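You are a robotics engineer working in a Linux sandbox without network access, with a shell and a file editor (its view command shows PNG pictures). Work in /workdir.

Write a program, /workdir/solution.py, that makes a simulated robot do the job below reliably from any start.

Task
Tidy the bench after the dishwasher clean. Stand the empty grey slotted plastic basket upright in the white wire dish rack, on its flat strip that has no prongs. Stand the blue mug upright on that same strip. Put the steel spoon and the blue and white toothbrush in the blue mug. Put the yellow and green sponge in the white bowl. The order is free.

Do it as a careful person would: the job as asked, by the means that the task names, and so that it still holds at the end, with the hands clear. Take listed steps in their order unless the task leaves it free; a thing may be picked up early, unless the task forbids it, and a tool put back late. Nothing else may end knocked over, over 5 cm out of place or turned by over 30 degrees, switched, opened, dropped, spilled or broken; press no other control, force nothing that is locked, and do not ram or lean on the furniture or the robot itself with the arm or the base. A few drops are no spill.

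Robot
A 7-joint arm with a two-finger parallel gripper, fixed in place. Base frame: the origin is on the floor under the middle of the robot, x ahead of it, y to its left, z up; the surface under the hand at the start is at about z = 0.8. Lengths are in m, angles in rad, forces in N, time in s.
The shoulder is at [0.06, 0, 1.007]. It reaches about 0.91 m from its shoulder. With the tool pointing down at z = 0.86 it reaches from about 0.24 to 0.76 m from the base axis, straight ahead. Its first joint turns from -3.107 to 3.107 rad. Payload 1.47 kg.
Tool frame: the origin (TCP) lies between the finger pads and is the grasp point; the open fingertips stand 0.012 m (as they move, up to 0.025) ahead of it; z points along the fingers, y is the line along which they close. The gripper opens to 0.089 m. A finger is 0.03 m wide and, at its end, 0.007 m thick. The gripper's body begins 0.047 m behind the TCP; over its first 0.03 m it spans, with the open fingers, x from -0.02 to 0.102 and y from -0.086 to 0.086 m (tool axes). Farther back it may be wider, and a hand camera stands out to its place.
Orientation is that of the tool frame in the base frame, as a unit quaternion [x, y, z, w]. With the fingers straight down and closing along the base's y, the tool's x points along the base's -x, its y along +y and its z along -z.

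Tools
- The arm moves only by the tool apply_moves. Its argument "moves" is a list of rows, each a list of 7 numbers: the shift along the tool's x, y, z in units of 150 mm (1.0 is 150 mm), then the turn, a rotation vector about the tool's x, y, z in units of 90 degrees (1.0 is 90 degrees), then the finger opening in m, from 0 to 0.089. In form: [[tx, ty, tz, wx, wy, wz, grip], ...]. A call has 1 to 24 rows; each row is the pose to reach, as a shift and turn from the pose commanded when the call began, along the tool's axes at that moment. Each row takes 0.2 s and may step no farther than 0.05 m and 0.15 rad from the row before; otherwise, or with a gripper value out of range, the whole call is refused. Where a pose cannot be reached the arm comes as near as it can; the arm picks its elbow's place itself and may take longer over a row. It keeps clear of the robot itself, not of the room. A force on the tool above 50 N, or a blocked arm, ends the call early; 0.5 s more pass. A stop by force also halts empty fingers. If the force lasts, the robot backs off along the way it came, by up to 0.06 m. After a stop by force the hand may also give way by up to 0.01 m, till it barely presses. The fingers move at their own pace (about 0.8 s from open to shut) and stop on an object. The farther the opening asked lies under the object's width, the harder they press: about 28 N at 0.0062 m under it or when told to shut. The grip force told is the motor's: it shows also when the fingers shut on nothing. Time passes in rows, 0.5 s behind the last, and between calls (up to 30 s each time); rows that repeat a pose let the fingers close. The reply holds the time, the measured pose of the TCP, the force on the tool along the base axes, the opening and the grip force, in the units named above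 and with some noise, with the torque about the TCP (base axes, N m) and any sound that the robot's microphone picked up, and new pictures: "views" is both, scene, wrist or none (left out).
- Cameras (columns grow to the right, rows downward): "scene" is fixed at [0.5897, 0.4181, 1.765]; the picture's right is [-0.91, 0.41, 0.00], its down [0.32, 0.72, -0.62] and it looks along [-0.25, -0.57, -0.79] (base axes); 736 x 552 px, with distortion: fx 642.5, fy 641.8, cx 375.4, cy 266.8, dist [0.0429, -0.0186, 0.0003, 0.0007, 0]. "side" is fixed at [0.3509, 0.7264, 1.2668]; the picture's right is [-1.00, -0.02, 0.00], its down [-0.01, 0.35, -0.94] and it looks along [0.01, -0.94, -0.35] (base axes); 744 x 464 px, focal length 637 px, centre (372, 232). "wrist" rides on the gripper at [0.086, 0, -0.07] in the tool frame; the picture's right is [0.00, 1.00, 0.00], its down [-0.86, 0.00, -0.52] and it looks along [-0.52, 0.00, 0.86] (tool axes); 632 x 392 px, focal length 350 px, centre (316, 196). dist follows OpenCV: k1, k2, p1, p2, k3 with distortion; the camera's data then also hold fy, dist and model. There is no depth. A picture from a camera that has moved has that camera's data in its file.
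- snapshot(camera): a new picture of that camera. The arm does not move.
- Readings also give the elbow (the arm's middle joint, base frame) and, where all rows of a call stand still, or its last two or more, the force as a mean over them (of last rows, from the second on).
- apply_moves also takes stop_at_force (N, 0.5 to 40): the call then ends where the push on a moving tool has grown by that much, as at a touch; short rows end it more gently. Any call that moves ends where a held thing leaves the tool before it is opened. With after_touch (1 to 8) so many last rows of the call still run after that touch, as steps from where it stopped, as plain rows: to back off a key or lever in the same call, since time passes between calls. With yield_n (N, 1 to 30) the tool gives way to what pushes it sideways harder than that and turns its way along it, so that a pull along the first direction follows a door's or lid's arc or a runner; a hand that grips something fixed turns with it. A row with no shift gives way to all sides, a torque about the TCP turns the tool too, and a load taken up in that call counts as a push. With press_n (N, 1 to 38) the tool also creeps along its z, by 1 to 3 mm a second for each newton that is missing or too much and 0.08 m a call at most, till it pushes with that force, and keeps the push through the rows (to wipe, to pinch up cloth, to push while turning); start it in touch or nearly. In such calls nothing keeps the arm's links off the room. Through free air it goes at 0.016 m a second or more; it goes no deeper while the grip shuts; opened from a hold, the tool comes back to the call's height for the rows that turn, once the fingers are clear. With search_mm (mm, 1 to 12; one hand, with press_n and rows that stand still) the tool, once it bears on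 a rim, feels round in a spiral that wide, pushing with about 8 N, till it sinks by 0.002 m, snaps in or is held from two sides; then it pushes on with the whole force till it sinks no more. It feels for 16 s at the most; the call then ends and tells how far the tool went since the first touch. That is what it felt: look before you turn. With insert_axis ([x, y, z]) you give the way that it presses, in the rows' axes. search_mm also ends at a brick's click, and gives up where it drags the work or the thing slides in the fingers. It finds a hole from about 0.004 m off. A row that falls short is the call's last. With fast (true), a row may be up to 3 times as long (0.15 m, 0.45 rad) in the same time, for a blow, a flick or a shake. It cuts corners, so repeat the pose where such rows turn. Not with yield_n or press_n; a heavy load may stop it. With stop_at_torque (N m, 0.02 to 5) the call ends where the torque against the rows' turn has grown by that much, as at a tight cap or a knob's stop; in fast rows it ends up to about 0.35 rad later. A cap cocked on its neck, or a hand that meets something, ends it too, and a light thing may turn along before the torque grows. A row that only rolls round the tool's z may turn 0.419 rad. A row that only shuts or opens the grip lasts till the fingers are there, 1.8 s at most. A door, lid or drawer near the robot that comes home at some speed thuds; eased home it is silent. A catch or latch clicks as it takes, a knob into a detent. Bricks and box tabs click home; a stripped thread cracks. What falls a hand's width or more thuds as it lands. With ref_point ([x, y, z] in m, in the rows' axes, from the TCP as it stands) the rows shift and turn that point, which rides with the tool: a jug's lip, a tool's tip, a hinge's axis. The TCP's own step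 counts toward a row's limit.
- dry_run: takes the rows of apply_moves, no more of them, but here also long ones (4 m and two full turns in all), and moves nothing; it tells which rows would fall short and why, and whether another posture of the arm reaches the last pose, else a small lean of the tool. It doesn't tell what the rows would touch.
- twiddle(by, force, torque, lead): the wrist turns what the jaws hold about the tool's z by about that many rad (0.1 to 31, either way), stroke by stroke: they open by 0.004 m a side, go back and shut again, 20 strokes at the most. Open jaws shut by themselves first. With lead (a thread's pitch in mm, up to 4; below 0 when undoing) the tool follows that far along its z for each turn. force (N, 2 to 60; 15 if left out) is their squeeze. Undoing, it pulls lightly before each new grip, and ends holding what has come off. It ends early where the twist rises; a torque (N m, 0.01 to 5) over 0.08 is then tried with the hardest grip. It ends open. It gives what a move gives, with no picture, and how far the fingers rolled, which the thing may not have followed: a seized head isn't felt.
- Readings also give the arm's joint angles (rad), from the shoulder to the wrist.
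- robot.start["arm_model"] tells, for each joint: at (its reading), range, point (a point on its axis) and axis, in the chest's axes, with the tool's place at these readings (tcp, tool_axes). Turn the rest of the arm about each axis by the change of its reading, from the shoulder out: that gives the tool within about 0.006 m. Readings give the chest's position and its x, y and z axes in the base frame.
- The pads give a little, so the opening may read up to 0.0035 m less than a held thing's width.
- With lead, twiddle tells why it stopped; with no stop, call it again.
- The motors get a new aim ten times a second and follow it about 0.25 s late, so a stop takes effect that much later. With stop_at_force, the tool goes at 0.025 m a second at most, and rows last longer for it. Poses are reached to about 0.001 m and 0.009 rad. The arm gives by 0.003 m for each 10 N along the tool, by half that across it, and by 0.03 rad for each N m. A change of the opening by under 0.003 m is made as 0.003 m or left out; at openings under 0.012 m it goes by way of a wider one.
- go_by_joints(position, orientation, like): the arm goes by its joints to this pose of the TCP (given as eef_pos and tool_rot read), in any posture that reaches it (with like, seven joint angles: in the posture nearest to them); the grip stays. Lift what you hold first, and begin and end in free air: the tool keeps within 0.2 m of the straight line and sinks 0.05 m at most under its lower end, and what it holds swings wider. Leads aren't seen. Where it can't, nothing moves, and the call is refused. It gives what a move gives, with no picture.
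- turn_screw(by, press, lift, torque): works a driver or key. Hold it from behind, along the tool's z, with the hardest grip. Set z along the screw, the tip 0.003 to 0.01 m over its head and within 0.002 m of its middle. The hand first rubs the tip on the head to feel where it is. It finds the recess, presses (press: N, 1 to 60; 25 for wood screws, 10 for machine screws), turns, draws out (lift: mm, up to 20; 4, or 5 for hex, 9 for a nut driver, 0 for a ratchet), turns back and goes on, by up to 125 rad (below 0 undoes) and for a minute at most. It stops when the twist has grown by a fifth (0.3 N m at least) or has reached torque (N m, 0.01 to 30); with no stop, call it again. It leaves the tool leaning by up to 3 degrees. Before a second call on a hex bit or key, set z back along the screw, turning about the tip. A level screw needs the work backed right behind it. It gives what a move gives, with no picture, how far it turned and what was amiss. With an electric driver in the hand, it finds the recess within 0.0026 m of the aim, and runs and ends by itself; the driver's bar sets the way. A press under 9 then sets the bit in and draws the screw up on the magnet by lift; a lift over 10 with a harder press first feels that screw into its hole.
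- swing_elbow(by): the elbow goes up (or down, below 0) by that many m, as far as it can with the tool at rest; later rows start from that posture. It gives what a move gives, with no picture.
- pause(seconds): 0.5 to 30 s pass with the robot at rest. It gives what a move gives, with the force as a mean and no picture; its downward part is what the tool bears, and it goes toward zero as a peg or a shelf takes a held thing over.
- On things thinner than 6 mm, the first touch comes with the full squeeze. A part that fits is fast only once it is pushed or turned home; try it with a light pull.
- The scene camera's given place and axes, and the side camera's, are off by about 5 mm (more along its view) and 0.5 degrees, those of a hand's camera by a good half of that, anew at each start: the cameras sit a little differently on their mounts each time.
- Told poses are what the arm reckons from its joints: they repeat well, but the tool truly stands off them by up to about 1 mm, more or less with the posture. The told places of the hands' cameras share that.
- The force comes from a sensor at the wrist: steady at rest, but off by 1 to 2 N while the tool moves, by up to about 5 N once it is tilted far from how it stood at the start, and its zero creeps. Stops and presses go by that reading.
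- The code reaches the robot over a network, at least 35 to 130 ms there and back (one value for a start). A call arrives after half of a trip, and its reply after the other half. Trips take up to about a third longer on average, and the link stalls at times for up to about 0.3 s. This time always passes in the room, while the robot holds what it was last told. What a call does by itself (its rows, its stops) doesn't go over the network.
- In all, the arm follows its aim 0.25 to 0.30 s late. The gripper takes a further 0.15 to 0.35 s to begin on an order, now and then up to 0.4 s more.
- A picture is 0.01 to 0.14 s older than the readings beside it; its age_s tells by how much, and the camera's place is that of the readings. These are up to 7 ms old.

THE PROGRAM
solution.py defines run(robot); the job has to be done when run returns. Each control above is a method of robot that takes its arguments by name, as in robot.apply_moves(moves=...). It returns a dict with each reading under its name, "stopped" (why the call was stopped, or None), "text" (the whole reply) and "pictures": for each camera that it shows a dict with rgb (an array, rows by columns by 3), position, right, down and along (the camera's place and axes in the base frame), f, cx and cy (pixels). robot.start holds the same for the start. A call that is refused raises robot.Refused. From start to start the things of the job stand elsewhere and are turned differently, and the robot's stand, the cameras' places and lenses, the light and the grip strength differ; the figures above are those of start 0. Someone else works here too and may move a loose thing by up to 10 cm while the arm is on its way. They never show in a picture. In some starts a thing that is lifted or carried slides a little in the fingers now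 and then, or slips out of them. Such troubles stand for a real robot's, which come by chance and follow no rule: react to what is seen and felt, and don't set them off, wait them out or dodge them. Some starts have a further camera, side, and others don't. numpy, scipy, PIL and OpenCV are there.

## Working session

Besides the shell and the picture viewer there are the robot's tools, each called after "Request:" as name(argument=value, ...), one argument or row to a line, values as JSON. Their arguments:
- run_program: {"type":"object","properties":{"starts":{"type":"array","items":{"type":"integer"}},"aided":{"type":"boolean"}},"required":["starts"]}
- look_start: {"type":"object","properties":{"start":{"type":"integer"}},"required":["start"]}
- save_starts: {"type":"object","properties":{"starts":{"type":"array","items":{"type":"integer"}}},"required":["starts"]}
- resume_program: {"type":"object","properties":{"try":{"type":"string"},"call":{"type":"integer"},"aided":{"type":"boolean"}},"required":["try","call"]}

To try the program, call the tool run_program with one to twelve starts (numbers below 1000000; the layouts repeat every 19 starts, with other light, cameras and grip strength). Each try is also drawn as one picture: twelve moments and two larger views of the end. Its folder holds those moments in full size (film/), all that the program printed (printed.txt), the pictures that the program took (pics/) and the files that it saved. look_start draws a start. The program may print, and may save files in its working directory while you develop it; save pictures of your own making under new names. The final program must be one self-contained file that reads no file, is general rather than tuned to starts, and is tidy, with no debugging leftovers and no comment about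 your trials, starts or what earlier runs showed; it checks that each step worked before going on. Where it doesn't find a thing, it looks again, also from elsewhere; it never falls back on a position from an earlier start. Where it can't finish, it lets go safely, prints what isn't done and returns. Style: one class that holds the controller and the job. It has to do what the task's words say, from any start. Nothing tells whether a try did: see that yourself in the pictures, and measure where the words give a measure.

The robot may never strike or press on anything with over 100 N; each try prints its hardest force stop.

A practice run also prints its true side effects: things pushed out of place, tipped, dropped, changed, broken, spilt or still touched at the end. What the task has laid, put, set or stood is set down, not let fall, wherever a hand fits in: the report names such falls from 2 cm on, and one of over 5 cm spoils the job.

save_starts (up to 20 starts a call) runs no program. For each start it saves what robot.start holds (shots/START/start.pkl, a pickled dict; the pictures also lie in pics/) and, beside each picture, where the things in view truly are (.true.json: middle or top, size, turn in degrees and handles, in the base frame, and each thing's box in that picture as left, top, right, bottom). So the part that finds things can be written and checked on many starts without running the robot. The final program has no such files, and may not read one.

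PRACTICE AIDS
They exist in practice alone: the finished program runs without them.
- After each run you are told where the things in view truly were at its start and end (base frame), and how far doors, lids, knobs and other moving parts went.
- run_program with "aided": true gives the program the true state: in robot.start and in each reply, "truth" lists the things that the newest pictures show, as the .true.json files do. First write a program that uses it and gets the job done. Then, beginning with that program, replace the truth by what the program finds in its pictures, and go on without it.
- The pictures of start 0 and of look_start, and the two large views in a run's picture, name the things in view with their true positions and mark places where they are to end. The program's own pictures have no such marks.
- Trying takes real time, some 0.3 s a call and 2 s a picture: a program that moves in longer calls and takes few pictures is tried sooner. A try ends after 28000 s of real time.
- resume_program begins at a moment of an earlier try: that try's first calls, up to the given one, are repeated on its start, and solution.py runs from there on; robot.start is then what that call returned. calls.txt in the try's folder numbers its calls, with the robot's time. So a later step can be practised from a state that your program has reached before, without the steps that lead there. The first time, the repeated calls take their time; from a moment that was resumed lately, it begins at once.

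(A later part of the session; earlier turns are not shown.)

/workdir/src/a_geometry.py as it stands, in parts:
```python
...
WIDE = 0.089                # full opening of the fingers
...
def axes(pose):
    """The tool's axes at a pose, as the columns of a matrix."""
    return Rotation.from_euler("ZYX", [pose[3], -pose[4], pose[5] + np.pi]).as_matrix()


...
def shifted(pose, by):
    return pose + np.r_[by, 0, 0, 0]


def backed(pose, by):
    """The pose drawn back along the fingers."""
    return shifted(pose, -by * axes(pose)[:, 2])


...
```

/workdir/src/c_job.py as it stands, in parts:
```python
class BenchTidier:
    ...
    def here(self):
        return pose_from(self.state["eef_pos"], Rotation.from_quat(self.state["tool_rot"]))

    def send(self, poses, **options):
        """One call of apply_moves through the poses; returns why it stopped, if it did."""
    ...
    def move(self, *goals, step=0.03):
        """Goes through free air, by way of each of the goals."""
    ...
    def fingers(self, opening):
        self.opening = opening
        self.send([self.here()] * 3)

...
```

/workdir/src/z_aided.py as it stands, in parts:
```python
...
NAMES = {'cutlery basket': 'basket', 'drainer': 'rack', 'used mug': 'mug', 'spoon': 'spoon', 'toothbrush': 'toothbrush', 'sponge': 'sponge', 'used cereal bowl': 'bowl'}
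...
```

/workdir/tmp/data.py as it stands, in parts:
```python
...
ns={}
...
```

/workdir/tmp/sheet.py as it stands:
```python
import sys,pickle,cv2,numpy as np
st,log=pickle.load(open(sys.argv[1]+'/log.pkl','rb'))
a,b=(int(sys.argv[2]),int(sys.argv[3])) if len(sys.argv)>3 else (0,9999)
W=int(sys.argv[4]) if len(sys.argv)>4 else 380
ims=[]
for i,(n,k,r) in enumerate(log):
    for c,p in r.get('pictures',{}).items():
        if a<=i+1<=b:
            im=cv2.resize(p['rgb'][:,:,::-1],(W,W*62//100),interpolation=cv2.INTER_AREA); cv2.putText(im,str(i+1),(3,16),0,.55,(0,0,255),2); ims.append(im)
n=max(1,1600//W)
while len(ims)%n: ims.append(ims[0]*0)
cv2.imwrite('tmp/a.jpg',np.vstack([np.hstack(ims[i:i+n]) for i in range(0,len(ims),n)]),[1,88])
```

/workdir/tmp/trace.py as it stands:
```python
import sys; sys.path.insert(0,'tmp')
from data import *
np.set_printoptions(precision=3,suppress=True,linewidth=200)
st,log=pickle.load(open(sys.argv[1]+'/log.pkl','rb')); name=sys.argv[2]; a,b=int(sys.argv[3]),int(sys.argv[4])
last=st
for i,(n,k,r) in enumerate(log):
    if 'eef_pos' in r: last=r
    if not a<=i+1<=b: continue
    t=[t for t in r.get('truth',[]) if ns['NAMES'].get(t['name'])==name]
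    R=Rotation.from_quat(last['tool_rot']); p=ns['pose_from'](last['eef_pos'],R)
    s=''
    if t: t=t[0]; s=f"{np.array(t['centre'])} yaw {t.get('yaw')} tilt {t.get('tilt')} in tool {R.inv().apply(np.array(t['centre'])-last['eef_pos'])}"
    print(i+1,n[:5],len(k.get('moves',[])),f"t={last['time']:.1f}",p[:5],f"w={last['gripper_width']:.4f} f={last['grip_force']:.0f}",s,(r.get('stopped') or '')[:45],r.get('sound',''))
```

```bash
cd /workdir && python tmp/trace.py runs/022_start66 sponge 64 82 | cut -c1-250; echo; python tmp/trace.py runs/022_start72 sponge 68 84 | cut -c1-250;  python tmp/trace.py runs/022_start72 sponge 212 226 | cut -c1-250; python tmp/sheet.py runs/022_start72 62 90 400
```

```text
64 apply 15 t=123.0 [ 0.427  0.495  0.879 -0.198  0.262] w=0.0888 f=0 [0.439 0.487 0.816] yaw None tilt None in tool [-0.003  0.005  0.064]  
65 snaps 0 t=123.0 [ 0.427  0.495  0.879 -0.198  0.262] w=0.0888 f=0 [0.439 0.487 0.816] yaw None tilt None in tool [-0.003  0.005  0.064]  
66 apply 11 t=125.9 [ 0.44   0.492  0.83  -0.192  0.262] w=0.0888 f=0 [0.439 0.487 0.816] yaw None tilt None in tool [-0.003  0.005  0.013]  
67 apply 3 t=128.2 [ 0.44   0.493  0.833 -0.191  0.265] w=0.0440 f=8 [0.44  0.493 0.816] yaw None tilt None in tool [-0.004  0.     0.016]  
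68 apply 19 t=132.7 [0.657 0.507 0.954 0.699 0.475] w=0.0436 f=8 [0.661 0.51  0.934] yaw None tilt None in tool [-0.004 -0.     0.02 ]  
69 snaps 0 t=132.7 [0.657 0.507 0.954 0.699 0.475] w=0.0436 f=8 [0.661 0.51  0.934] yaw None tilt None in tool [-0.004 -0.     0.02 ]  
70 apply 19 t=138.0 [0.655 0.509 0.862 0.705 0.39 ] w=0.0436 f=7 [0.658 0.51  0.843] yaw None tilt None in tool [-0.005  0.001  0.019]  
71 apply 7 t=139.9 [0.656 0.508 0.851 0.705 0.39 ] w=0.0440 f=8 [0.659 0.511 0.835] yaw None tilt None in tool [-0.003 -0.     0.016]  
72 apply 3 t=142.4 [0.656 0.508 0.851 0.705 0.39 ] w=0.0720 f=0 [0.661 0.51  0.841] yaw None tilt None in tool [0.001 0.002 0.011]  
73 apply 7 t=144.4 [0.638 0.493 0.945 0.705 0.39 ] w=0.0720 f=0 [0.649 0.495 0.915] yaw None tilt None in tool [-0.003  0.006  0.031]  
74 apply 3 t=146.2 [0.638 0.493 0.947 0.705 0.39 ] w=0.0888 f=0 [0.652 0.487 0.923] yaw None tilt None in tool [-0.003  0.014  0.024]  
75 apply 7 t=148.3 [0.562 0.427 1.099 0.71  0.772] w=0.0888 f=0 [0.677 0.538 0.854] yaw None tilt None in tool [-0.057 -0.009  0.287]  
76 go_by 0 t=149.5 [0.562 0.427 1.099 0.708 0.768] w=0.0888 f=0 [0.677 0.538 0.854] yaw None tilt None in tool [-0.056 -0.009  0.287]  
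77 apply 1 t=150.3 [0.562 0.428 1.1   0.709 0.77 ] w=0.0888 f=0 [0.677 0.538 0.854] yaw None tilt None in tool [-0.057 -0.008  0.288]  
78 snaps 0 t=150.3 [0.562 0.428 1.1   0.709 0.77 ] w=0.0888 f=0 [0.677 0.538 0.854] yaw None tilt None in tool [-0.057 -0.008  0.288]  
79 apply 2 t=151.3 [0.563 0.428 1.1   0.701 0.78 ] w=0.0888 f=0 [0.677 0.538 0.854] yaw None tilt None in tool [-0.061 -0.01   0.286]  
80 apply 1 t=152.1 [0.561 0.429 1.1   0.701 0.78 ] w=0.0888 f=0 [0.677 0.538 0.854] yaw None tilt None in tool [-0.06  -0.008  0.286]  
81 snaps 0 t=152.1 [0.561 0.429 1.1   0.701 0.78 ] w=0.0888 f=0 [0.677 0.538 0.854] yaw None tilt None in tool [-0.06  -0.008  0.286]  
82 apply 6 t=154.3 [0.681 0.548 1.079 1.114 0.847] w=0.0888 f=0 [0.677 0.538 0.854] yaw None tilt None in tool [-0.176 -0.021  0.139]  

68 apply 15 t=142.3 [ 0.556  0.334  0.879 -0.526  0.001] w=0.0889 f=0 [0.556 0.332 0.816] yaw None tilt None in tool [0.001 0.001 0.063]  
69 snaps 0 t=142.3 [ 0.556  0.334  0.879 -0.526  0.001] w=0.0889 f=0 [0.556 0.332 0.816] yaw None tilt None in tool [0.001 0.001 0.063]  
70 apply 10 t=145.1 [ 0.556  0.335  0.83  -0.526  0.001] w=0.0889 f=0 [0.556 0.332 0.816] yaw None tilt None in tool [0.001 0.002 0.014]  
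71 apply 3 t=146.8 [ 0.557  0.335  0.833 -0.526  0.006] w=0.0449 f=9 [0.558 0.334 0.816] yaw None tilt None in tool [0.002 0.001 0.017]  
72 apply 23 t=152.0 [0.759 0.144 0.954 0.203 0.21 ] w=0.0440 f=7 [0.766 0.146 0.935] yaw None tilt None in tool [ 0.003 -0.     0.02 ]  
73 snaps 0 t=152.0 [0.759 0.144 0.954 0.203 0.21 ] w=0.0440 f=7 [0.766 0.146 0.935] yaw None tilt None in tool [ 0.003 -0.     0.02 ]  
74 apply 19 t=156.5 [0.761 0.144 0.864 0.203 0.132] w=0.0444 f=8 [0.766 0.145 0.845] yaw None tilt None in tool [ 0.003 -0.     0.02 ]  
75 apply 8 t=158.7 [0.76  0.145 0.85  0.205 0.133] w=0.0444 f=8 [0.765 0.146 0.835] yaw None tilt None in tool [ 0.003 -0.     0.016]  
76 apply 3 t=160.5 [0.759 0.145 0.85  0.205 0.133] w=0.0724 f=0 [0.767 0.145 0.841] yaw None tilt None in tool [0.007 0.002 0.01 ]  
77 apply 7 t=162.4 [0.751 0.143 0.949 0.205 0.171] w=0.0724 f=0 [0.761 0.139 0.917] yaw None tilt None in tool [0.003 0.006 0.033]  
78 apply 3 t=164.0 [0.751 0.143 0.949 0.205 0.171] w=0.0889 f=0 [0.761 0.131 0.923] yaw None tilt None in tool [0.002 0.013 0.027]  
79 apply 6 t=166.0 [0.706 0.134 1.1   0.206 0.606] w=0.0889 f=0 [0.72  0.124 1.081] yaw None tilt None in tool [-0.001  0.012  0.022]  
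80 apply 1 t=166.7 [0.706 0.134 1.1   0.201 0.592] w=0.0889 f=0 [0.721 0.124 1.079] yaw None tilt None in tool [-0.001  0.013  0.024]  
81 snaps 0 t=166.7 [0.706 0.134 1.1   0.201 0.592] w=0.0889 f=0 [0.721 0.124 1.078] yaw None tilt None in tool [-0.002  0.013  0.025]  
82 snaps 0 t=166.7 [0.706 0.134 1.1   0.201 0.592] w=0.0889 f=0 [0.721 0.124 1.079] yaw None tilt None in tool [-0.001  0.013  0.024]  
83 apply 2 t=168.0 [0.709 0.123 1.101 0.19  0.604] w=0.0889 f=0 [0.723 0.113 1.081] yaw None tilt None in tool [-0.001  0.013  0.023]  
84 apply 1 t=168.7 [0.708 0.125 1.099 0.19  0.604] w=0.0889 f=0 [0.723 0.114 1.079] yaw None tilt None in tool [-0.001  0.013  0.024]  
212 snaps 0 t=375.5 [ 0.585  0.081  0.878 -0.188  0.262] w=0.0889 f=0 [0.598 0.077 0.816] yaw None tilt None in tool [-0.003  0.002  0.064]  
213 apply 10 t=378.2 [ 0.597  0.08   0.829 -0.202  0.262] w=0.0889 f=0 [0.598 0.077 0.816] yaw None tilt None in tool [-0.002  0.003  0.013]  
214 apply 3 t=380.4 [ 0.598  0.08   0.832 -0.201  0.263] w=0.0444 f=8 [0.6   0.079 0.816] yaw None tilt None in tool [-0.002  0.     0.016]  
215 apply 16 t=384.2 [0.757 0.145 0.955 0.204 0.263] w=0.0440 f=8 [0.76  0.146 0.936] yaw None tilt None in tool [-0.002 -0.001  0.019]  
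216 snaps 0 t=384.2 [0.757 0.145 0.955 0.204 0.263] w=0.0440 f=8 [0.76  0.146 0.935] yaw None tilt None in tool [-0.002 -0.001  0.02 ]  
217 apply 19 t=388.9 [0.759 0.147 0.863 0.206 0.264] w=0.0440 f=7 [0.762 0.148 0.845] yaw None tilt None in tool [-0.002 -0.     0.019]  
218 apply 7 t=390.9 [0.759 0.145 0.851 0.205 0.258] w=0.0440 f=8 [0.762 0.146 0.836] yaw None tilt None in tool [-0.001 -0.     0.016]  
219 apply 3 t=392.4 [0.758 0.145 0.85  0.205 0.258] w=0.0719 f=0 [0.764 0.144 0.842] yaw None tilt None in tool [0.003 0.002 0.009]  
220 apply 7 t=394.4 [0.743 0.142 0.948 0.207 0.258] w=0.0719 f=0 [0.753 0.138 0.916] yaw None tilt None in tool [0.001 0.006 0.033]  
221 apply 3 t=396.0 [0.744 0.142 0.948 0.207 0.258] w=0.0889 f=0 [0.753 0.13  0.924] yaw None tilt None in tool [0.    0.013 0.025]  
222 apply 6 t=397.8 [0.706 0.133 1.098 0.203 0.598] w=0.0889 f=0 [0.72  0.123 1.078] yaw None tilt None in tool [-0.001  0.013  0.024]  
223 go_by 0 t=399.0 [0.705 0.133 1.098 0.203 0.598] w=0.0889 f=0 [0.719 0.123 1.078] yaw None tilt None in tool [-0.002  0.013  0.023]  
224 apply 1 t=399.8 [0.706 0.136 1.101 0.21  0.591] w=0.0889 f=0 [0.721 0.125 1.079] yaw None tilt None in tool [-0.002  0.013  0.025]  
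225 snaps 0 t=399.8 [0.706 0.136 1.101 0.21  0.591] w=0.0889 f=0 [0.721 0.125 1.079] yaw None tilt None in tool [-0.002  0.013  0.025]  
226 snaps 0 t=399.8 [0.706 0.136 1.101 0.21  0.591] w=0.0889 f=0 [0.72  0.126 1.081] yaw None tilt None in tool [-0.002  0.012  0.023]  
```

View /workdir/tmp/a.jpg

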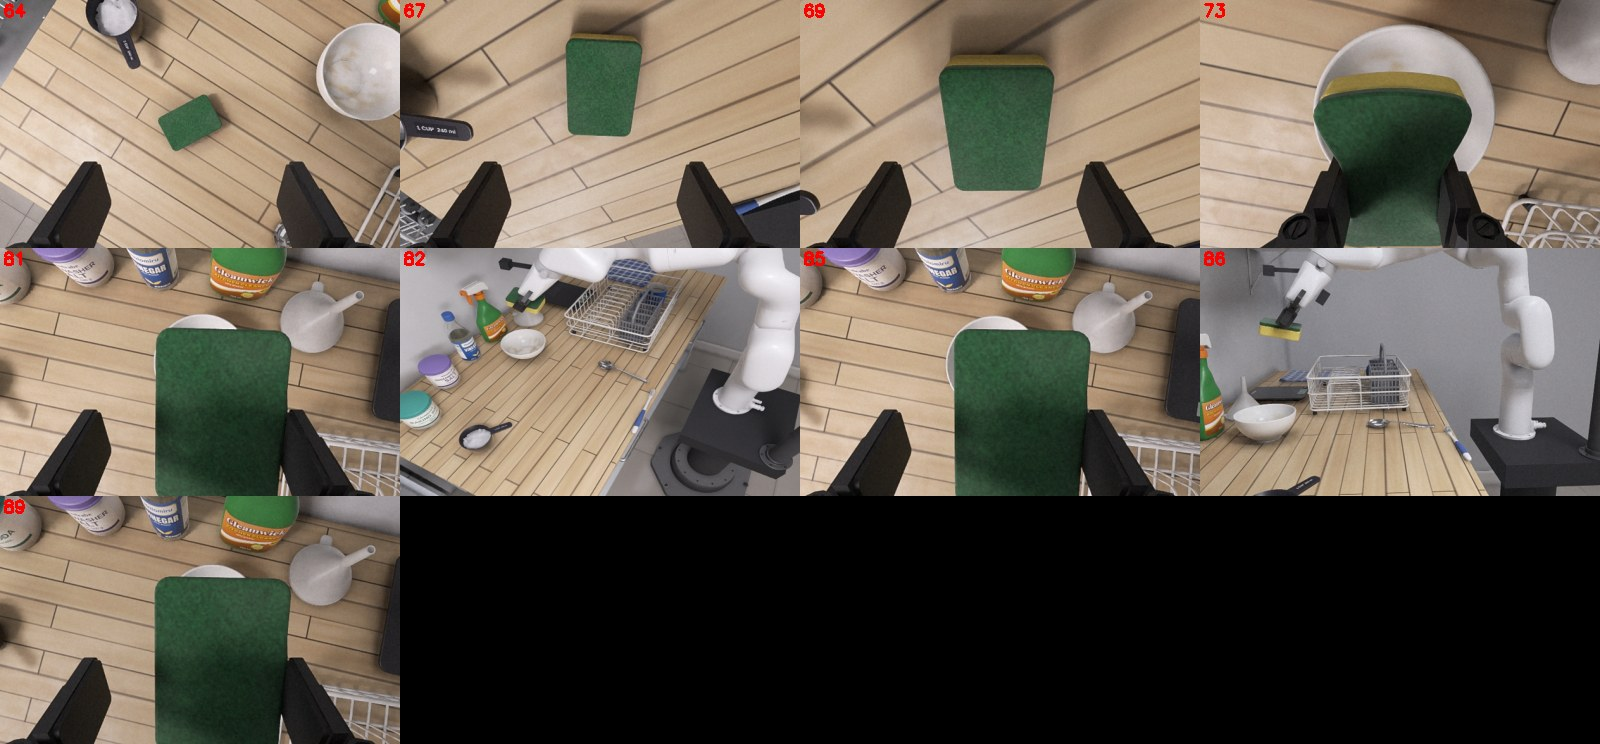

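```bash
cd /workdir && cat tmp/data.py; cat > tmp/sprel.py <<'E'
import sys,glob; sys.path.insert(0,'tmp')
from data import *
np.set_printoptions(precision=1,suppress=True,linewidth=200)
for d in sorted(sum([glob.glob(g) for g in sys.argv[1:]],[])):
    try: st,log=pickle.load(open(d+'/log.pkl','rb'))
    except Exception: continue
    def tr(r,name): 
        t=[t for t in r.get('truth',[]) if ns['NAMES'].get(t['name'])==name]; return t and np.array(t[0]['centre'])
    for i,(n,k,r) in enumerate(log):
        if n=='apply_moves' and abs(k['moves'][0][6]-.072)<1e-6 and abs(log[i-1][1].get('moves',[[0]*7])[0][6]-.042)<1e-6:
            out=[]
            for j in (i-1,i,i+1):
                r=log[j][2]; s=tr(r,'sponge'); R=Rotation.from_quat(r['tool_rot'])
                if len(s)==0: out.append('?'); continue
                out.append(f"{R.inv().apply(s-r['eef_pos'])*1000} z{s[2]*1000:.0f}")
            b=tr(log[i-1][2],'bowl'); r=log[i-1][2]; R=Rotation.from_quat(r['tool_rot'])
            print(d[5:],*out,'bowl',R.inv().apply(np.r_[b[:2]-r['eef_pos'][:2],0])[:2]*1000 if len(b) else '',np.array(r['wrist_force']),f"w{r['gripper_width']*1000:.1f} p{np.degrees(ns['pose_from'](r['eef_pos'],R)[4]):.0f}")
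E
python tmp/sprel.py 'runs/022_*' 'runs/01[1-9]_*' 'runs/02[01]_*' 2>&1 | cut -c1-170 | tail -60
```

```text
import sys,glob,json,pickle,os
sys.path.insert(0,'/workdir'); sys.path.insert(0,'/workdir/tmp')
import numpy as np, cv2
ns={}
exec(open('/workdir/src/a_geometry.py').read(),ns)
src=open('/workdir/src/z_aided.py').read()
exec(src[:src.index('class Aided')],ns)
true_spots=ns['true_spots']
def start(s):
    d=pickle.load(open(f'/workdir/shots/{s}/start.pkl','rb'))
    T=true_spots([t for f in glob.glob(f'/workdir/shots/{s}/pics/*.true.json') for t in json.load(open(f))['things']])
    return d,T
def runpics(path):
    st,log=pickle.load(open(path+'/log.pkl','rb')); out=[]; last=st
    for i,(n,k,r) in enumerate(log):
        if 'gripper_width' in r: last=r
        for c,p in r.get('pictures',{}).items():
            out.append(dict(i=i+1,cam=c,pic=p,T=true_spots(r.get('truth',[])),state=last))
    return st,out
exec(open('/workdir/src/b_vision.py').read(),ns)
from scipy.spatial.transform import Rotation
def view(pic,state,cam='wrist',rack=None):
    hid=()
    if cam=='wrist': hid=ns['finger_outlines'](ns['pose_from'](state['eef_pos'],Rotation.from_quat(state['tool_rot'])),state['gripper_width'])
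    if rack is not None: hid=list(hid)+[ns['placed'](ns['OUTLINES']['rack'],rack)]
    return ns['masked'](ns['classify'](pic),*hid)
SYM={'basket':2,'sponge':2,'bowl':1000}
def err(n,s,t):
    k=SYM.get(n,1); return np.linalg.norm(s[:2]-t[:2])*1000, abs(np.degrees(ns['wrap']((s[3]-t[3])*k)/k))
def draw(v,n,spot,im=None):
    if im is None: im=v['rgb'][:,:,::-1].copy()
    k,w,P=ns['TEMPLATES'][n]
    for (x,y),ww in zip(ns['project'](v,ns['placed'](P,spot)),w): cv2.circle(im,(int(round(x)),int(round(y))),1,(0,255,0) if ww>0 else (0,0,255),-1)
    return im
011_start16 [-0.5  0.4 14.5] z836 [2.9 0.6 7.5] z842 [ -5.1   1.3 107.2] z842 bowl [8.  0.8] [ 1.7 -0.7  2.5] w43.5 p-0
011_start37 [ 3.7 -0.5 16. ] z835 [ 7.  -0.6  9.2] z841 [ -4.6  -0.4 108.8] z841 bowl [ 9.8 -0.5] [ 1.2 -0.7  2.8] w44.9 p3
011_start40 [ 0.5 -0.4 16.1] z839 [ 6.4  2.6 16.2] z841 [-17.9   2.3 107.6] z841 bowl [8.4 1. ] [ 2.4 -0.6  3.9] w44.5 p39
011_start47 [ 0.5 -0.5 17.2] z835 [ 8.5 -0.7 12.5] z841 [ -6.3   0.1 109.4] z841 bowl [12.4 -0.4] [1.2 1.6 2.3] w44.1 p22
011_start49 [-9.2 -0.8 11.7] z835 [-3.1 -1.3  6.7] z842 [-22.3  -0.8 101.1] z842 bowl [ 7.9 -2.5] [1.8 1.9 2.7] w43.7 p30
011_start50 [ 7.9 -1.  15.4] z836 [10.8  1.4  9.2] z841 [ -0.1   1.6 109.5] z841 bowl [11.2  3.3] [ 0.5 -0.3  2. ] w44.0 p2
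011_start51 [ 5.   0.3 16.5] z841 [ 9.7  3.  17. ] z841 [-12.5   4.2 109.6] z841 bowl [11.6  4.5] [2.  1.2 3.3] w44.4 p35
011_start52 [-4.   0.  15.4] z835 [ 0.7 -0.5  9.7] z841 [-12.8   0.  106.9] z841 bowl [8.1 1.2] [1.8 0.8 2.3] w43.6 p20
011_start53 [ 1.4  0.8 16.4] z835 [4.9 1.2 8.9] z841 [ -5.1   1.3 108.6] z841 bowl [6.  3.4] [1.2 0.2 2.8] w44.3 p7
011_start54 [ 8.  -0.2 14.3] z836 [11.4  0.   9.8] z840 [  2.3   0.3 109.9] z840 bowl [11.2 -0.2] [ 0.4 -0.4  2.4] w43.5 p-0
011_start55 [ 9.6 -0.4 16.6] z835 [11.7  0.2  9.1] z841 [ 12.6  -0.3 108.7] z841 bowl [12.2  2. ] [ 0.2 -0.2  2.8] w44.0 p-0
011_start56 [ 4.8  0.6 16. ] z835 [7.7 0.5 9.4] z841 [ -3.9   0.4 109.9] z841 bowl [11.2  1.5] [ 1.4 -0.9  2.3] w44.4 p3
012_start37 [ 3.9 -0.3 16.2] z835 [ 7.9 -0.4  9. ] z841 [ -3.4  -0.8 109.1] z841 bowl [ 9.9 -0.4] [ 0.6 -0.2  2.5] w44.9 p3
012_start52 [-2.2  0.3 15.5] z835 [2.7 0.4 9.8] z841 [-10.1  -0.  107.8] z841 bowl [7.8 2.9] [2.  1.4 2.7] w43.6 p19
012_start57 [-2.1  0.7 15.3] z835 [4.1 1.7 8.4] z842 [ -7.1   1.5 106.8] z842 bowl [10.6  1.8] [ 0.5 -0.4  2.9] w44.0 p15
012_start58 [-4.6 -0.8 15.1] z835 [ 2.  -0.8  9.5] z842 [-17.4  -0.6 104. ] z842 bowl [11.1 -1.7] [0.7 1.8 3.1] w44.4 p30
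012_start59 [10.3 -0.7 18.3] z843 [17.4 -0.5 20.9] z844 [ -6.3  -0.6 112.6] z844 bowl [10.7 -0.9] [0.3 0.5 3. ] w44.2 p37
012_start60 [ 1.1  0.9 17. ] z835 [ 6.6  1.1 11.5] z841 [ -6.3   1.4 109.6] z841 bowl [14.2  4.8] [1.7 1.1 2.7] w44.7 p20
012_start61 [ 1.2 -0.1 15.8] z835 [4.9 0.1 9.1] z841 [ -3.4   0.5 109.1] z841 bowl [7.6 2.4] [ 1.6 -1.3  2.3] w44.9 p5
012_start62 [ 4.9  0.3 17.2] z834 [8.5 1.4 8.5] z841 [ -2.    0.7 107.6] z842 bowl [12.9  5. ] [ 1.6 -1.3  2.9] w44.0 p3
012_start63 [ 1.2  0.5 16.7] z837 [ 5.3  2.  12.9] z841 [-14.7   2.2 107.3] z841 bowl [8.9 4.6] [2.2 0.8 2.6] w44.3 p30
012_start64 [ 0.6 -1.1 16.4] z835 [ 5.6 -0.7 10.5] z841 [ -3.9  -1.2 109.1] z841 bowl [11.4  0.9] [0.7 0.2 2.8] w44.0 p15
012_start65 [10.3  0.3 17. ] z835 [13.4  0.2  9.9] z841 [  3.4   0.6 109.8] z841 bowl [14.2  0.2] [ 1.6 -0.4  1.9] w44.5 p2
012_start71 [ 3.4  1.6 17.6] z835 [ 9.1  0.9 11.2] z841 [ -6.9   0.7 108.8] z841 bowl [15.1  1.8] [1.7 0.7 2.7] w44.9 p16
022_start37 [ 4.6 -0.5 16.4] z834 [ 7.4 -0.4  8.8] z841 [ -3.1  -0.3 108.7] z841 bowl [9.6 0. ] [ 1.1 -0.5  2.7] w44.6 p2
022_start58 [-4.4  0.1 16.1] z835 [ 3.5 -1.2 10.6] z842 [-16.7  -0.9 105.1] z842 bowl [11.4 -2.2] [0.6 1.4 2.6] w44.4 p30
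022_start65 [ 9.1 -0.2 16.6] z835 [12.8 -0.2  8.9] z841 [  2.5   0.1 109. ] z841 bowl [13.8 -0.6] [1.1 0.  2.4] w44.8 p2
022_start66 [-2.7 -0.4 16.1] z835 [ 0.9  1.9 11. ] z841 [-2.8  5.8 31.4] z915 bowl [5.1 5.1] [1.3 0.8 2.3] w44.0 p22
022_start67 [-3.9 -0.3 15.7] z835 [ 1.2 -0.2 11.8] z840 [-17.2   0.3 105.2] z840 bowl [ 7.  -0.4] [1.8 1.3 2.3] w44.3 p30
022_start68 [-4.4 -0.5 16.4] z835 [ 4.7 -0.1 11.4] z842 [-15.5  -0.4 105.7] z842 bowl [12.7 -0.4] [1.1 0.6 2. ] w43.3 p30
022_start69 [ 2.1  0.5 15.4] z835 [ 5.7 -0.5  8.7] z841 [ -5.   -0.4 107.9] z841 bowl [ 8.3 -1.7] [ 1.  -0.3  2.5] w44.8 p2
022_start70 [-7.7 -0.  12.9] z835 [-1.3  0.6 10. ] z841 [-25.8   1.3 101.8] z841 bowl [6.2 2. ] [1.3 1.2 2.7] w44.5 p38
022_start72 [ 3.4 -0.2 15.9] z835 [6.9 1.9 9.9] z841 [ 2.9  5.7 33.3] z917 bowl [9.  6.7] [ 1.7 -0.4  2.7] w44.4 p8
022_start72 [-0.6 -0.4 15.6] z836 [2.9 2.4 9.4] z842 [ 0.5  5.8 33.2] z916 bowl [9. 6.] [1.8 0.2 2.3] w44.0 p15
022_start73 [ 8.4 -0.1 16.6] z835 [12.4  0.9  8.5] z841 [  7.7   0.7 108.5] z841 bowl [14.4  2.3] [ 0.9 -1.2  2.6] w43.7 p0
022_start74 [ 2.4 -0.1 16.2] z834 [4.6 0.3 8.4] z841 [  0.4   1.1 107.5] z841 bowl [10.2  2.1] [ 1.4 -0.5  3. ] w43.9 p-0
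022_start75 [ 1.1  0.1 15.8] z835 [4.8 1.3 9. ] z841 [ -3.7   1.5 108.3] z841 bowl [7.6 2.4] [ 1.7 -0.6  2.9] w44.5 p5
```

```bash
cd /workdir && cat build.sh src/y_drop.py | head -50; sed -n 70,80p runs/022_start72/calls.txt | cut -c1-150; python - <<'E'
import pickle,numpy as np
np.set_printoptions(precision=1,suppress=True,linewidth=200)
from scipy.spatial.transform import Rotation
st,log=pickle.load(open('runs/022_start72/log.pkl','rb'))
for i in (70,73,74,75,76,77):
    r=log[i][2]; t=[t for t in r['truth'] if t['name']=='sponge'][0]
    R=Rotation.from_quat(r['tool_rot'])
    if i==70: print(t)
    print(i+1,(R.inv().apply(np.array(t['corners'])-r['eef_pos'])*1000).round(1).tolist(), r['wrist_force'], r['gripper_width'])
E
```

```text
cat src/a_geometry.py src/b_vision.py src/c_job.py src/z_aided.py > solution.py

class Aided(Aided):
    """Practice only: lets go of a carried thing on purpose, to see how it lands."""
    DROPS = ('basket', 'mug')
    dropped = ()
    def move(self, *goals, step=0.03):
        if self.holding in self.DROPS and self.holding not in self.dropped and len(goals) > 2:
            rng = np.random.default_rng(int(self.robot.start['pictures']['scene']['rgb'].sum()) + len(self.dropped))
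            poses, start = [], self.here()
            for goal in goals:
                poses += between(start, goal, step, .14); start = goal
            k = int(rng.uniform(.1, 1) * len(poses))
            name = self.holding; self.dropped += (name,)
            for first in range(0, k, 20):
                self.send(poses[first:min(k, first + 20)])
            self.holding = None; self.opening = self.state['gripper_width'] + .008
            self.send((poses[k:k + 3] + [poses[-1]] * 3)[:3]); self.send([self.here()] * 8)
            self.robot.snapshot(camera='scene')
            t = [t for t in self.robot.log[-1][2]['truth'] if NAMES.get(t['name']) == name]
            self.note('DROP', name, f'{k}/{len(poses)}', poses[k][:3], t and (t[0]['centre'], t[0].get('tilt')))
            raise RuntimeError(f'the {name} slipped from the fingers')
        super().move(*goals, step=step)
    def ensure(self, check, step):
        if step not in (self.stand_basket, self.stand_mug) or self.seen_steps.count(step): return None
        self.seen_steps.append(step)
        return super().ensure(check, step)
    seen_steps = []
    def guesses(self, name):
        return itertools.islice(super().guesses(name), 2)
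70 145.1 s apply_moves
71 146.8 s apply_moves
72 152.0 s apply_moves
73 152.1 s snapshot
74 156.5 s apply_moves
75 158.7 s apply_moves
76 160.5 s apply_moves
77 162.4 s apply_moves
78 164.0 s apply_moves
79 166.0 s apply_moves
80 166.7 s apply_moves
{'name': 'sponge', 'centre': [0.558, 0.334, 0.816], 'corners': [[0.611, 0.339, 0.803], [0.536, 0.383, 0.803], [0.505, 0.33, 0.803], [0.58, 0.286, 0.803]], 'top_z': 0.832}
71 [[45.0, -30.3, 30.1], [-41.9, -30.7, 29.6], [-42.1, 30.7, 29.1], [44.8, 31.1, 29.6]] [-0.4, -0.4, 3.4] 0.0449
74 [[45.0, 30.3, 32.6], [44.6, -32.1, 31.9], [-39.8, -28.4, 2.6], [-40.8, 29.6, 5.1]] [0.1, -0.3, 0.2] 0.0444
75 [[45.1, 30.3, 33.6], [45.5, -31.1, 26.6], [-37.1, -31.1, 12.5], [-39.6, 30.9, 19.2]] [1.7, -0.4, 2.7] 0.0444
76 [[50.4, 35.4, 9.6], [50.8, -26.4, 26.9], [-36.4, -32.5, 10.2], [-37.9, 30.0, -7.2]] [-0.2, 0.0, -0.1] 0.0724
77 [[45.5, 37.5, 47.7], [48.1, -25.9, 32.0], [-40.5, -27.2, 18.7], [-43.1, 36.2, 34.4]] [0.2, -0.1, -0.6] 0.0724
78 [[45.2, 44.2, 41.3], [48.0, -18.2, 23.7], [-41.1, -18.5, 11.3], [-42.9, 44.1, 29.1]] [0.2, 0.0, -0.4] 0.0889
```

```bash
cd /workdir && cat > tmp/exp_head.py <<'E'

class Exp(BenchTidier):
    def __init__(self, robot):
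        self.robot = robot; self.state = robot.start; self.opening = .042; self.holding = None; self.trail = []; self.camera_error = 0
    def show(self, tag):
        t = {NAMES.get(t['name']): t for t in self.state.get('truth', [])}
        p = self.here(); s = np.array(t['sponge']['centre']); b = np.array(t['bowl']['centre'])
        print(tag, p[:3], 'sp', ((s - p[:3]) @ axes(p) * 1000).round(1), s[2], 'bowl', b, self.state['wrist_force'], self.state['gripper_width'])
def run(robot):
    np.set_printoptions(precision=3, suppress=True)
    e = Exp(robot); go(e)
E
cat > tmp/exp1.py <<'E'
def go(e):
    e.fingers(.072); e.show('open')
    e.state = robot_pause(e); e.show('pause')
    p = e.here()
    for k in range(1, 9):
        e.send([shifted(backed(p, .003 * k), [0, 0, .002 * k])]); e.show(k)
    e.send([shifted(backed(p, .06), [0, 0, .0])]); e.show('up')
def robot_pause(e): return e.robot.pause(seconds=1)
E
mkexp() { cat src/a_geometry.py src/b_vision.py src/c_job.py src/z_aided.py tmp/exp_head.py $1 > solution.py; }; mkexp tmp/exp1.py; echo 'cat src/a_geometry.py src/b_vision.py src/c_job.py src/z_aided.py tmp/exp_head.py $1 > solution.py' > tmp/mkexp.sh
```

```text
(no output)
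```

Request:
resume_program(
  try="022_start72",
  call=75,
  aided=true,
)

```text
start 72: the program ran to its end; ended at 169 s after 11 calls; force stops 0; side effects: sponge is still touched; picture: runs/023_start72/film.png
truly, at the start (base frame, m): cutlery basket middle [0.579, 0.148, 0.891], turned -95.0 degrees; drainer top [0.47, -0.228, 0.824], turned -86.0 degrees; used mug middle [0.435, 0.449, 0.847], turned 96.0 degrees; spoon middle [0.419, 0.084, 0.809], turned -4.0 degrees; toothbrush middle [0.29, 0.211, 0.808], turned -86.0 degrees; sponge middle [0.556, 0.332, 0.816]; used cereal bowl middle [0.77, 0.14, 0.834], turned -90.0 degrees
truly, at the end (base frame, m): cutlery basket middle [0.467, -0.161, 0.915], turned -176.0 degrees; drainer top [0.47, -0.228, 0.824], turned -86.0 degrees; used mug middle [0.493, -0.327, 0.872], turned 53.0 degrees; spoon middle [0.419, 0.084, 0.809], turned -4.0 degrees; toothbrush middle [0.29, 0.211, 0.808], turned -86.0 degrees; sponge middle [0.76, 0.14, 0.877]; used cereal bowl middle [0.769, 0.141, 0.834], turned -90.0 degrees; spray bottle middle [0.93, 0.11, 0.935], turned -90.0 degrees; vinegar bottle middle [0.92, 0.25, 0.916], turned -90.0 degrees; spray bottle trigger middle [0.93, 0.146, 1.025], turned to -0.0 degrees (shut 0.0, open 20.0); lid middle [0.92, 0.25, 1.027], turned -90.0 degrees; funnel middle [0.9, -0.04, 0.862], turned 0.0 degrees; dishwasher salt lid middle [0.91, 0.38, 0.902], turned -90.0 degrees; dishwasher salt tub middle [0.91, 0.38, 0.852], turned -90.0 degrees; left bench drawer middle [0.491, 0.282, 0.674], slid to 0.0 (shut 0.0, open 0.42); baking soda lid middle [0.85, 0.53, 0.895], turned -90.0 degrees
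truly, parts that move: kitchen scale tare button slides from 0 (shut) to 2 (open) mm: -0 at the start, -0 to -0 on the way, -0 at the end; spray bottle trigger turns from 0 (shut) to 20 (open) degrees: -0 at the start, -0 to -0 on the way, -0 at the end; left bench drawer slides from 0 (shut) to 420 (open) mm: 0 at the start, 0 to 0 on the way, 0 at the end; right bench drawer slides from 0 (shut) to 420 (open) mm: 0 at the start, 0 to 0 on the way, 0 at the end
open [0.759 0.145 0.85 ] sp [6.8 1.7 9.9] 0.841 bowl [0.769 0.141 0.834] [-0.2, 0.0, -0.1] 0.0724
pause [0.759 0.145 0.85 ] sp [6.8 1.7 9.8] 0.841 bowl [0.769 0.141 0.834] [0.0, -0.1, -0.2] 0.0724
1 [0.758 0.145 0.854] sp [ 6.5  1.9 13.9] 0.841 bowl [0.769 0.141 0.834] [0.2, 0.1, -0.5] 0.0724
2 [0.759 0.144 0.86 ] sp [ 5.6  0.8 20.3] 0.841 bowl [0.769 0.141 0.834] [0.0, 0.3, -0.4] 0.0724
3 [0.758 0.145 0.864] sp [ 6.3  1.2 23.2] 0.842 bowl [0.769 0.141 0.834] [0.1, 0.1, -0.3] 0.0724
4 [0.756 0.145 0.87 ] sp [ 7.1  1.8 26.5] 0.845 bowl [0.769 0.141 0.834] [0.2, -0.1, -0.9] 0.0724
5 [0.758 0.144 0.875] sp [ 5.9  3.3 30.8] 0.845 bowl [0.769 0.141 0.834] [0.3, 0.2, -0.8] 0.0724
6 [0.756 0.145 0.879] sp [ 6.1  4.1 32.6] 0.848 bowl [0.769 0.141 0.834] [0.2, 0.0, -0.7] 0.0724
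7 [0.756 0.145 0.885] sp [ 4.3  5.9 34.5] 0.851 bowl [0.769 0.141 0.834] [0.3, 0.3, -0.8] 0.0724
8 [0.756 0.144 0.889] sp [ 3.4  5.3 33.7] 0.856 bowl [0.769 0.141 0.834] [-0.1, 0.2, -0.6] 0.0724
up [0.75  0.143 0.91 ] sp [ 4.2  6.4 33.6] 0.877 bowl [0.769 0.141 0.834] [0.2, 0.0, -0.5] 0.0724
```

```bash
cd /workdir && cat > tmp/exp1.py <<'E'
def go(e):
    e.show('start')
    e.fingers(.072); e.show('open')
    p = e.here()
    e.move(shifted(backed(p, .02), [0, 0, .02]), step=.015); e.show('up')
E
sh tmp/mkexp.sh tmp/exp1.py
```

```text
(no output)
```

Request:
resume_program(
  try="022_start72",
  call=74,
  aided=true,
)

```text
start 72: the program ran to its end; ended at 159 s after 2 calls; force stops 0; side effects: sponge is still touched; picture: runs/024_start72/film.png
truly, at the start (base frame, m): cutlery basket middle [0.579, 0.148, 0.891], turned -95.0 degrees; drainer top [0.47, -0.228, 0.824], turned -86.0 degrees; used mug middle [0.435, 0.449, 0.847], turned 96.0 degrees; spoon middle [0.419, 0.084, 0.809], turned -4.0 degrees; toothbrush middle [0.29, 0.211, 0.808], turned -86.0 degrees; sponge middle [0.556, 0.332, 0.816]; used cereal bowl middle [0.77, 0.14, 0.834], turned -90.0 degrees
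truly, at the end (base frame, m): cutlery basket middle [0.467, -0.161, 0.915], turned -176.0 degrees; drainer top [0.47, -0.228, 0.824], turned -86.0 degrees; used mug middle [0.493, -0.327, 0.872], turned 53.0 degrees; spoon middle [0.419, 0.084, 0.809], turned -4.0 degrees; toothbrush middle [0.29, 0.211, 0.808], turned -86.0 degrees; sponge middle [0.766, 0.14, 0.869]; used cereal bowl middle [0.77, 0.14, 0.834], turned -90.0 degrees; spray bottle middle [0.93, 0.11, 0.935], turned -90.0 degrees; vinegar bottle middle [0.92, 0.25, 0.916], turned -90.0 degrees; spray bottle trigger middle [0.93, 0.146, 1.025], turned to -0.0 degrees (shut 0.0, open 20.0); lid middle [0.92, 0.25, 1.027], turned -90.0 degrees; funnel middle [0.9, -0.04, 0.862], turned 0.0 degrees; dishwasher salt lid middle [0.91, 0.38, 0.902], turned -90.0 degrees; dishwasher salt tub middle [0.91, 0.38, 0.852], turned -90.0 degrees; left bench drawer middle [0.491, 0.282, 0.674], slid to 0.0 (shut 0.0, open 0.42); baking soda lid middle [0.85, 0.53, 0.895], turned -90.0 degrees
truly, parts that move: kitchen scale tare button slides from 0 (shut) to 2 (open) mm: -0 at the start, -0 to -0 on the way, -0 at the end; spray bottle trigger turns from 0 (shut) to 20 (open) degrees: -0 at the start, -0 to -0 on the way, -0 at the end; left bench drawer slides from 0 (shut) to 420 (open) mm: 0 at the start, 0 to 0 on the way, 0 at the end; right bench drawer slides from 0 (shut) to 420 (open) mm: 0 at the start, 0 to 0 on the way, 0 at the end
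start [0.761 0.144 0.864] sp [ 2.4  0.  19.7] 0.845 bowl [0.77  0.14  0.834] [0.1, -0.3, 0.2] 0.0444
open [0.761 0.144 0.864] sp [ 4.8  1.6 23.8] 0.841 bowl [0.77  0.14  0.834] [0.1, -0.3, -0.4] 0.0724
up [0.757 0.144 0.903] sp [ 4.5  4.6 33.8] 0.87 bowl [0.77  0.14  0.834] [-0.3, 0.3, -1.0] 0.0719
```

```bash
cd /workdir && cat > tmp/exp1.py <<'E'
def go(e):
    e.opening = WIDE
    p = e.here()
    for squeeze in (.042,):
        e.fingers(squeeze); e.show('grip')
        e.fingers(.072); e.show('open')
        e.move(shifted(p, [0, 0, .04]), step=.015); e.show('up')
        if e.sponge_z() > .82: return
        e.move(p, step=.015)
        e.fingers(squeeze); e.show('grip')
        e.move(shifted(p, [0, 0, .04]), step=.015); e.show('lifted')
        e.move(shifted(p, [0, 0, .002]), step=.015); e.show('down')
        e.fingers(.072); e.show('open')
        e.move(shifted(p, [0, 0, .04]), step=.015); e.show('up')
Exp.sponge_z = lambda e: [t for t in e.state['truth'] if t['name'] == 'sponge'][0]['centre'][2]
E
sh tmp/mkexp.sh tmp/exp1.py
```

```text
(no output)
```

Request:
resume_program(
  try="022_start72",
  call=70,
  aided=true,
)

```text
start 72: the program ran to its end; ended at 158 s after 9 calls; force stops 0; side effects: none; picture: runs/025_start72/film.png
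truly, at the start (base frame, m): cutlery basket middle [0.579, 0.148, 0.891], turned -95.0 degrees; drainer top [0.47, -0.228, 0.824], turned -86.0 degrees; used mug middle [0.435, 0.449, 0.847], turned 96.0 degrees; spoon middle [0.419, 0.084, 0.809], turned -4.0 degrees; toothbrush middle [0.29, 0.211, 0.808], turned -86.0 degrees; sponge middle [0.556, 0.332, 0.816]; used cereal bowl middle [0.77, 0.14, 0.834], turned -90.0 degrees
truly, at the end (base frame, m): cutlery basket middle [0.467, -0.161, 0.915], turned -176.0 degrees; drainer top [0.47, -0.228, 0.824], turned -86.0 degrees; used mug middle [0.493, -0.327, 0.872], turned 53.0 degrees; spoon middle [0.419, 0.084, 0.809], turned -4.0 degrees; toothbrush middle [0.29, 0.211, 0.808], turned -86.0 degrees; sponge middle [0.558, 0.334, 0.816]; used cereal bowl middle [0.77, 0.14, 0.834], turned -90.0 degrees; measuring cup middle [0.624, 0.507, 0.828], turned -125.0 degrees; left bench drawer middle [0.491, 0.282, 0.674], slid to 0.0 (shut 0.0, open 0.42); baking soda lid middle [0.85, 0.53, 0.895], turned -90.0 degrees; baking soda tub middle [0.85, 0.53, 0.849], turned -90.0 degrees; dishwasher salt tub middle [0.91, 0.38, 0.852], turned -90.0 degrees; dishwasher salt lid middle [0.91, 0.38, 0.902], turned -90.0 degrees; vinegar bottle middle [0.92, 0.25, 0.916], turned -90.0 degrees; lid middle [0.92, 0.25, 1.027], turned -90.0 degrees; spray bottle middle [0.93, 0.11, 0.935], turned -90.0 degrees
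truly, parts that move: kitchen scale tare button slides from 0 (shut) to 2 (open) mm: -0 at the start, -0 to -0 on the way, -0 at the end; spray bottle trigger turns from 0 (shut) to 20 (open) degrees: -0 at the start, -0 to -0 on the way, -0 at the end; left bench drawer slides from 0 (shut) to 420 (open) mm: 0 at the start, 0 to 0 on the way, 0 at the end; right bench drawer slides from 0 (shut) to 420 (open) mm: 0 at the start, 0 to 0 on the way, 0 at the end
grip [0.557 0.335 0.833] sp [ 1.5  0.3 16.7] 0.816 bowl [0.77  0.14  0.834] [-0.4, -0.4, 3.4] 0.0449
open [0.556 0.335 0.83 ] sp [ 1.8 -0.2 14.1] 0.816 bowl [0.77  0.14  0.834] [0.0, -0.1, -0.2] 0.0715
up [0.555 0.334 0.87 ] sp [ 2.3 -0.9 53.9] 0.816 bowl [0.77  0.14  0.834] [0.1, -0.2, -0.3] 0.0715
grip [0.557 0.335 0.833] sp [ 0.8 -0.3 16.7] 0.816 bowl [0.77  0.14  0.834] [-0.4, -0.1, 2.9] 0.0449
lifted [0.555 0.334 0.868] sp [ 1.5 -0.  19.6] 0.848 bowl [0.77  0.14  0.834] [-0.2, 0.2, -1.1] 0.0444
down [0.557 0.335 0.834] sp [ 1.6  0.1 17.9] 0.816 bowl [0.77  0.14  0.834] [-0.3, -0.1, 2.9] 0.0449
open [0.557 0.335 0.832] sp [ 1.6  0.2 15.9] 0.816 bowl [0.77  0.14  0.834] [-0.2, -0.2, -0.1] 0.0715
up [0.556 0.335 0.871] sp [ 1.8 -0.4 54.5] 0.816 bowl [0.77  0.14  0.834] [-0.2, 0.0, -0.1] 0.0715
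```

```bash
cd /workdir && cat > tmp/exp1.py <<'E'
import pickle
def go(e):
    e.show('start')
    pics = [e.robot.snapshot(camera='wrist')['pictures']['wrist']['rgb'], e.robot.snapshot(camera='side')['pictures']['side']['rgb']]
    for o in (.05, .056, .062, .072):
        e.fingers(o); e.show(o)
        pics += [e.robot.snapshot(camera='wrist')['pictures']['wrist']['rgb']]
    pickle.dump(pics, open('pics.pkl', 'wb'))
E
sh tmp/mkexp.sh tmp/exp1.py
```

```text
(no output)
```

Request:
resume_program(
  try="022_start72",
  call=72,
  aided=true,
)

```text
start 72: the program ran to its end; ended at 158 s after 10 calls; force stops 0; side effects: sponge was dropped, not set down; sponge was let fall 10 cm into its place; picture: runs/026_start72/film.png
truly, at the start (base frame, m): cutlery basket middle [0.579, 0.148, 0.891], turned -95.0 degrees; drainer top [0.47, -0.228, 0.824], turned -86.0 degrees; used mug middle [0.435, 0.449, 0.847], turned 96.0 degrees; spoon middle [0.419, 0.084, 0.809], turned -4.0 degrees; toothbrush middle [0.29, 0.211, 0.808], turned -86.0 degrees; sponge middle [0.556, 0.332, 0.816]; used cereal bowl middle [0.77, 0.14, 0.834], turned -90.0 degrees
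truly, at the end (base frame, m): cutlery basket middle [0.467, -0.161, 0.915], turned -176.0 degrees; drainer top [0.47, -0.228, 0.824], turned -86.0 degrees; used mug middle [0.493, -0.327, 0.872], turned 53.0 degrees; spoon middle [0.419, 0.084, 0.809], turned -4.0 degrees; toothbrush middle [0.29, 0.211, 0.808], turned -86.0 degrees; sponge middle [0.769, 0.146, 0.842]; used cereal bowl middle [0.77, 0.14, 0.834], turned -90.0 degrees; spray bottle middle [0.93, 0.11, 0.935], turned -90.0 degrees; spray bottle trigger middle [0.93, 0.146, 1.025], turned to -0.0 degrees (shut 0.0, open 20.0); vinegar bottle middle [0.92, 0.25, 0.916], turned -90.0 degrees; lid middle [0.92, 0.25, 1.027], turned -90.0 degrees; funnel middle [0.9, -0.04, 0.862], turned 0.0 degrees; dishwasher salt lid middle [0.91, 0.38, 0.902], turned -90.0 degrees; dishwasher salt tub middle [0.91, 0.38, 0.852], turned -90.0 degrees; baking soda lid middle [0.85, 0.53, 0.895], turned -90.0 degrees; baking soda tub middle [0.85, 0.53, 0.849], turned -90.0 degrees
truly, parts that move: left bench drawer slides from 0 (shut) to 420 (open) mm: 0 at the start, 0 to 0 on the way, 0 at the end; spray bottle trigger turns from 0 (shut) to 20 (open) degrees: -0 at the start, -0 to -0 on the way, -0 at the end
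start [0.759 0.144 0.954] sp [ 2.6 -0.2 19.7] 0.935 bowl [0.77  0.14  0.834] [-0.2, 0.4, -0.5] 0.044
0.05 [0.76  0.144 0.954] sp [ 1.9 -0.7 18.1] 0.937 bowl [0.77  0.14  0.834] [0.3, 0.2, -0.2] 0.0519
0.056 [0.76  0.144 0.954] sp [ 2.3 -0.7 16.1] 0.939 bowl [0.77  0.14  0.834] [0.2, 0.2, -0.3] 0.0576
0.062 [0.76  0.144 0.954] sp [ 1.6 -0.9 15. ] 0.94 bowl [0.77  0.14  0.834] [0.1, 0.1, -0.5] 0.062
0.072 [0.76  0.144 0.954] sp [-14.2   0.2 111.8] 0.842 bowl [0.77  0.14  0.834] [0.2, -0.1, -0.3] 0.0719
```

```bash
cd /workdir && cat > tmp/exp1.py <<'E'
import pickle
def go(e):
    e.show('start')
    pics = [e.robot.snapshot(camera='wrist')['pictures']['wrist']['rgb']]
    for o in (.05, .056, .062, .072):
        e.fingers(o); e.show(o)
        pics += [e.robot.snapshot(camera='wrist')['pictures']['wrist']['rgb']]
    p = e.here()
    e.move(shifted(backed(p, .02), [0, 0, .02]), step=.015); e.show('up')
    pics += [e.robot.snapshot(camera='wrist')['pictures']['wrist']['rgb']]
    cv2.imwrite('sheet.png', np.vstack([np.hstack(pics[:3]), np.hstack(pics[3:])])[:, :, ::-1])
E
sh tmp/mkexp.sh tmp/exp1.py
```

```text
(no output)
```

Request:
resume_program(
  try="022_start72",
  call=74,
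  aided=true,
)

```text
start 72: the program ran to its end; ended at 164 s after 11 calls; force stops 0; side effects: sponge is still touched; picture: runs/027_start72/film.png
truly, at the start (base frame, m): cutlery basket middle [0.579, 0.148, 0.891], turned -95.0 degrees; drainer top [0.47, -0.228, 0.824], turned -86.0 degrees; used mug middle [0.435, 0.449, 0.847], turned 96.0 degrees; spoon middle [0.419, 0.084, 0.809], turned -4.0 degrees; toothbrush middle [0.29, 0.211, 0.808], turned -86.0 degrees; sponge middle [0.556, 0.332, 0.816]; used cereal bowl middle [0.77, 0.14, 0.834], turned -90.0 degrees
truly, at the end (base frame, m): cutlery basket middle [0.467, -0.161, 0.915], turned -176.0 degrees; drainer top [0.47, -0.228, 0.824], turned -86.0 degrees; used mug middle [0.493, -0.327, 0.872], turned 53.0 degrees; spoon middle [0.419, 0.084, 0.809], turned -4.0 degrees; toothbrush middle [0.29, 0.211, 0.808], turned -86.0 degrees; sponge middle [0.766, 0.14, 0.871]; used cereal bowl middle [0.77, 0.14, 0.834], turned -90.0 degrees; spray bottle middle [0.93, 0.11, 0.935], turned -90.0 degrees; vinegar bottle middle [0.92, 0.25, 0.916], turned -90.0 degrees; spray bottle trigger middle [0.93, 0.146, 1.025], turned to -0.0 degrees (shut 0.0, open 20.0); lid middle [0.92, 0.25, 1.027], turned -90.0 degrees; funnel middle [0.9, -0.04, 0.862], turned 0.0 degrees; dishwasher salt lid middle [0.91, 0.38, 0.902], turned -90.0 degrees; dishwasher salt tub middle [0.91, 0.38, 0.852], turned -90.0 degrees; left bench drawer middle [0.491, 0.282, 0.674], slid to 0.0 (shut 0.0, open 0.42); baking soda lid middle [0.85, 0.53, 0.895], turned -90.0 degrees
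truly, parts that move: spray bottle trigger turns from 0 (shut) to 20 (open) degrees: -0 at the start, -0 to -0 on the way, -0 at the end; left bench drawer slides from 0 (shut) to 420 (open) mm: 0 at the start, 0 to 0 on the way, 0 at the end
start [0.761 0.144 0.864] sp [ 2.4  0.  19.7] 0.845 bowl [0.77  0.14  0.834] [0.1, -0.3, 0.2] 0.0444
0.05 [0.761 0.144 0.863] sp [ 1.8 -0.2 16.6] 0.847 bowl [0.77  0.14  0.834] [0.6, -0.2, 0.1] 0.0519
0.056 [0.761 0.144 0.863] sp [ 2.  -0.2 15.7] 0.848 bowl [0.77  0.14  0.834] [0.4, 0.0, 0.2] 0.0576
0.062 [0.76  0.144 0.864] sp [ 2.2 -0.7 15.1] 0.849 bowl [0.77  0.14  0.834] [0.6, -0.2, -0.3] 0.0625
0.072 [0.76  0.144 0.864] sp [ 4.7  2.  23.4] 0.841 bowl [0.77  0.14  0.834] [0.2, -0.2, -0.6] 0.0724
up [0.757 0.144 0.904] sp [ 3.3  6.  33.5] 0.871 bowl [0.77  0.14  0.834] [0.4, -0.2, -0.6] 0.0719
```

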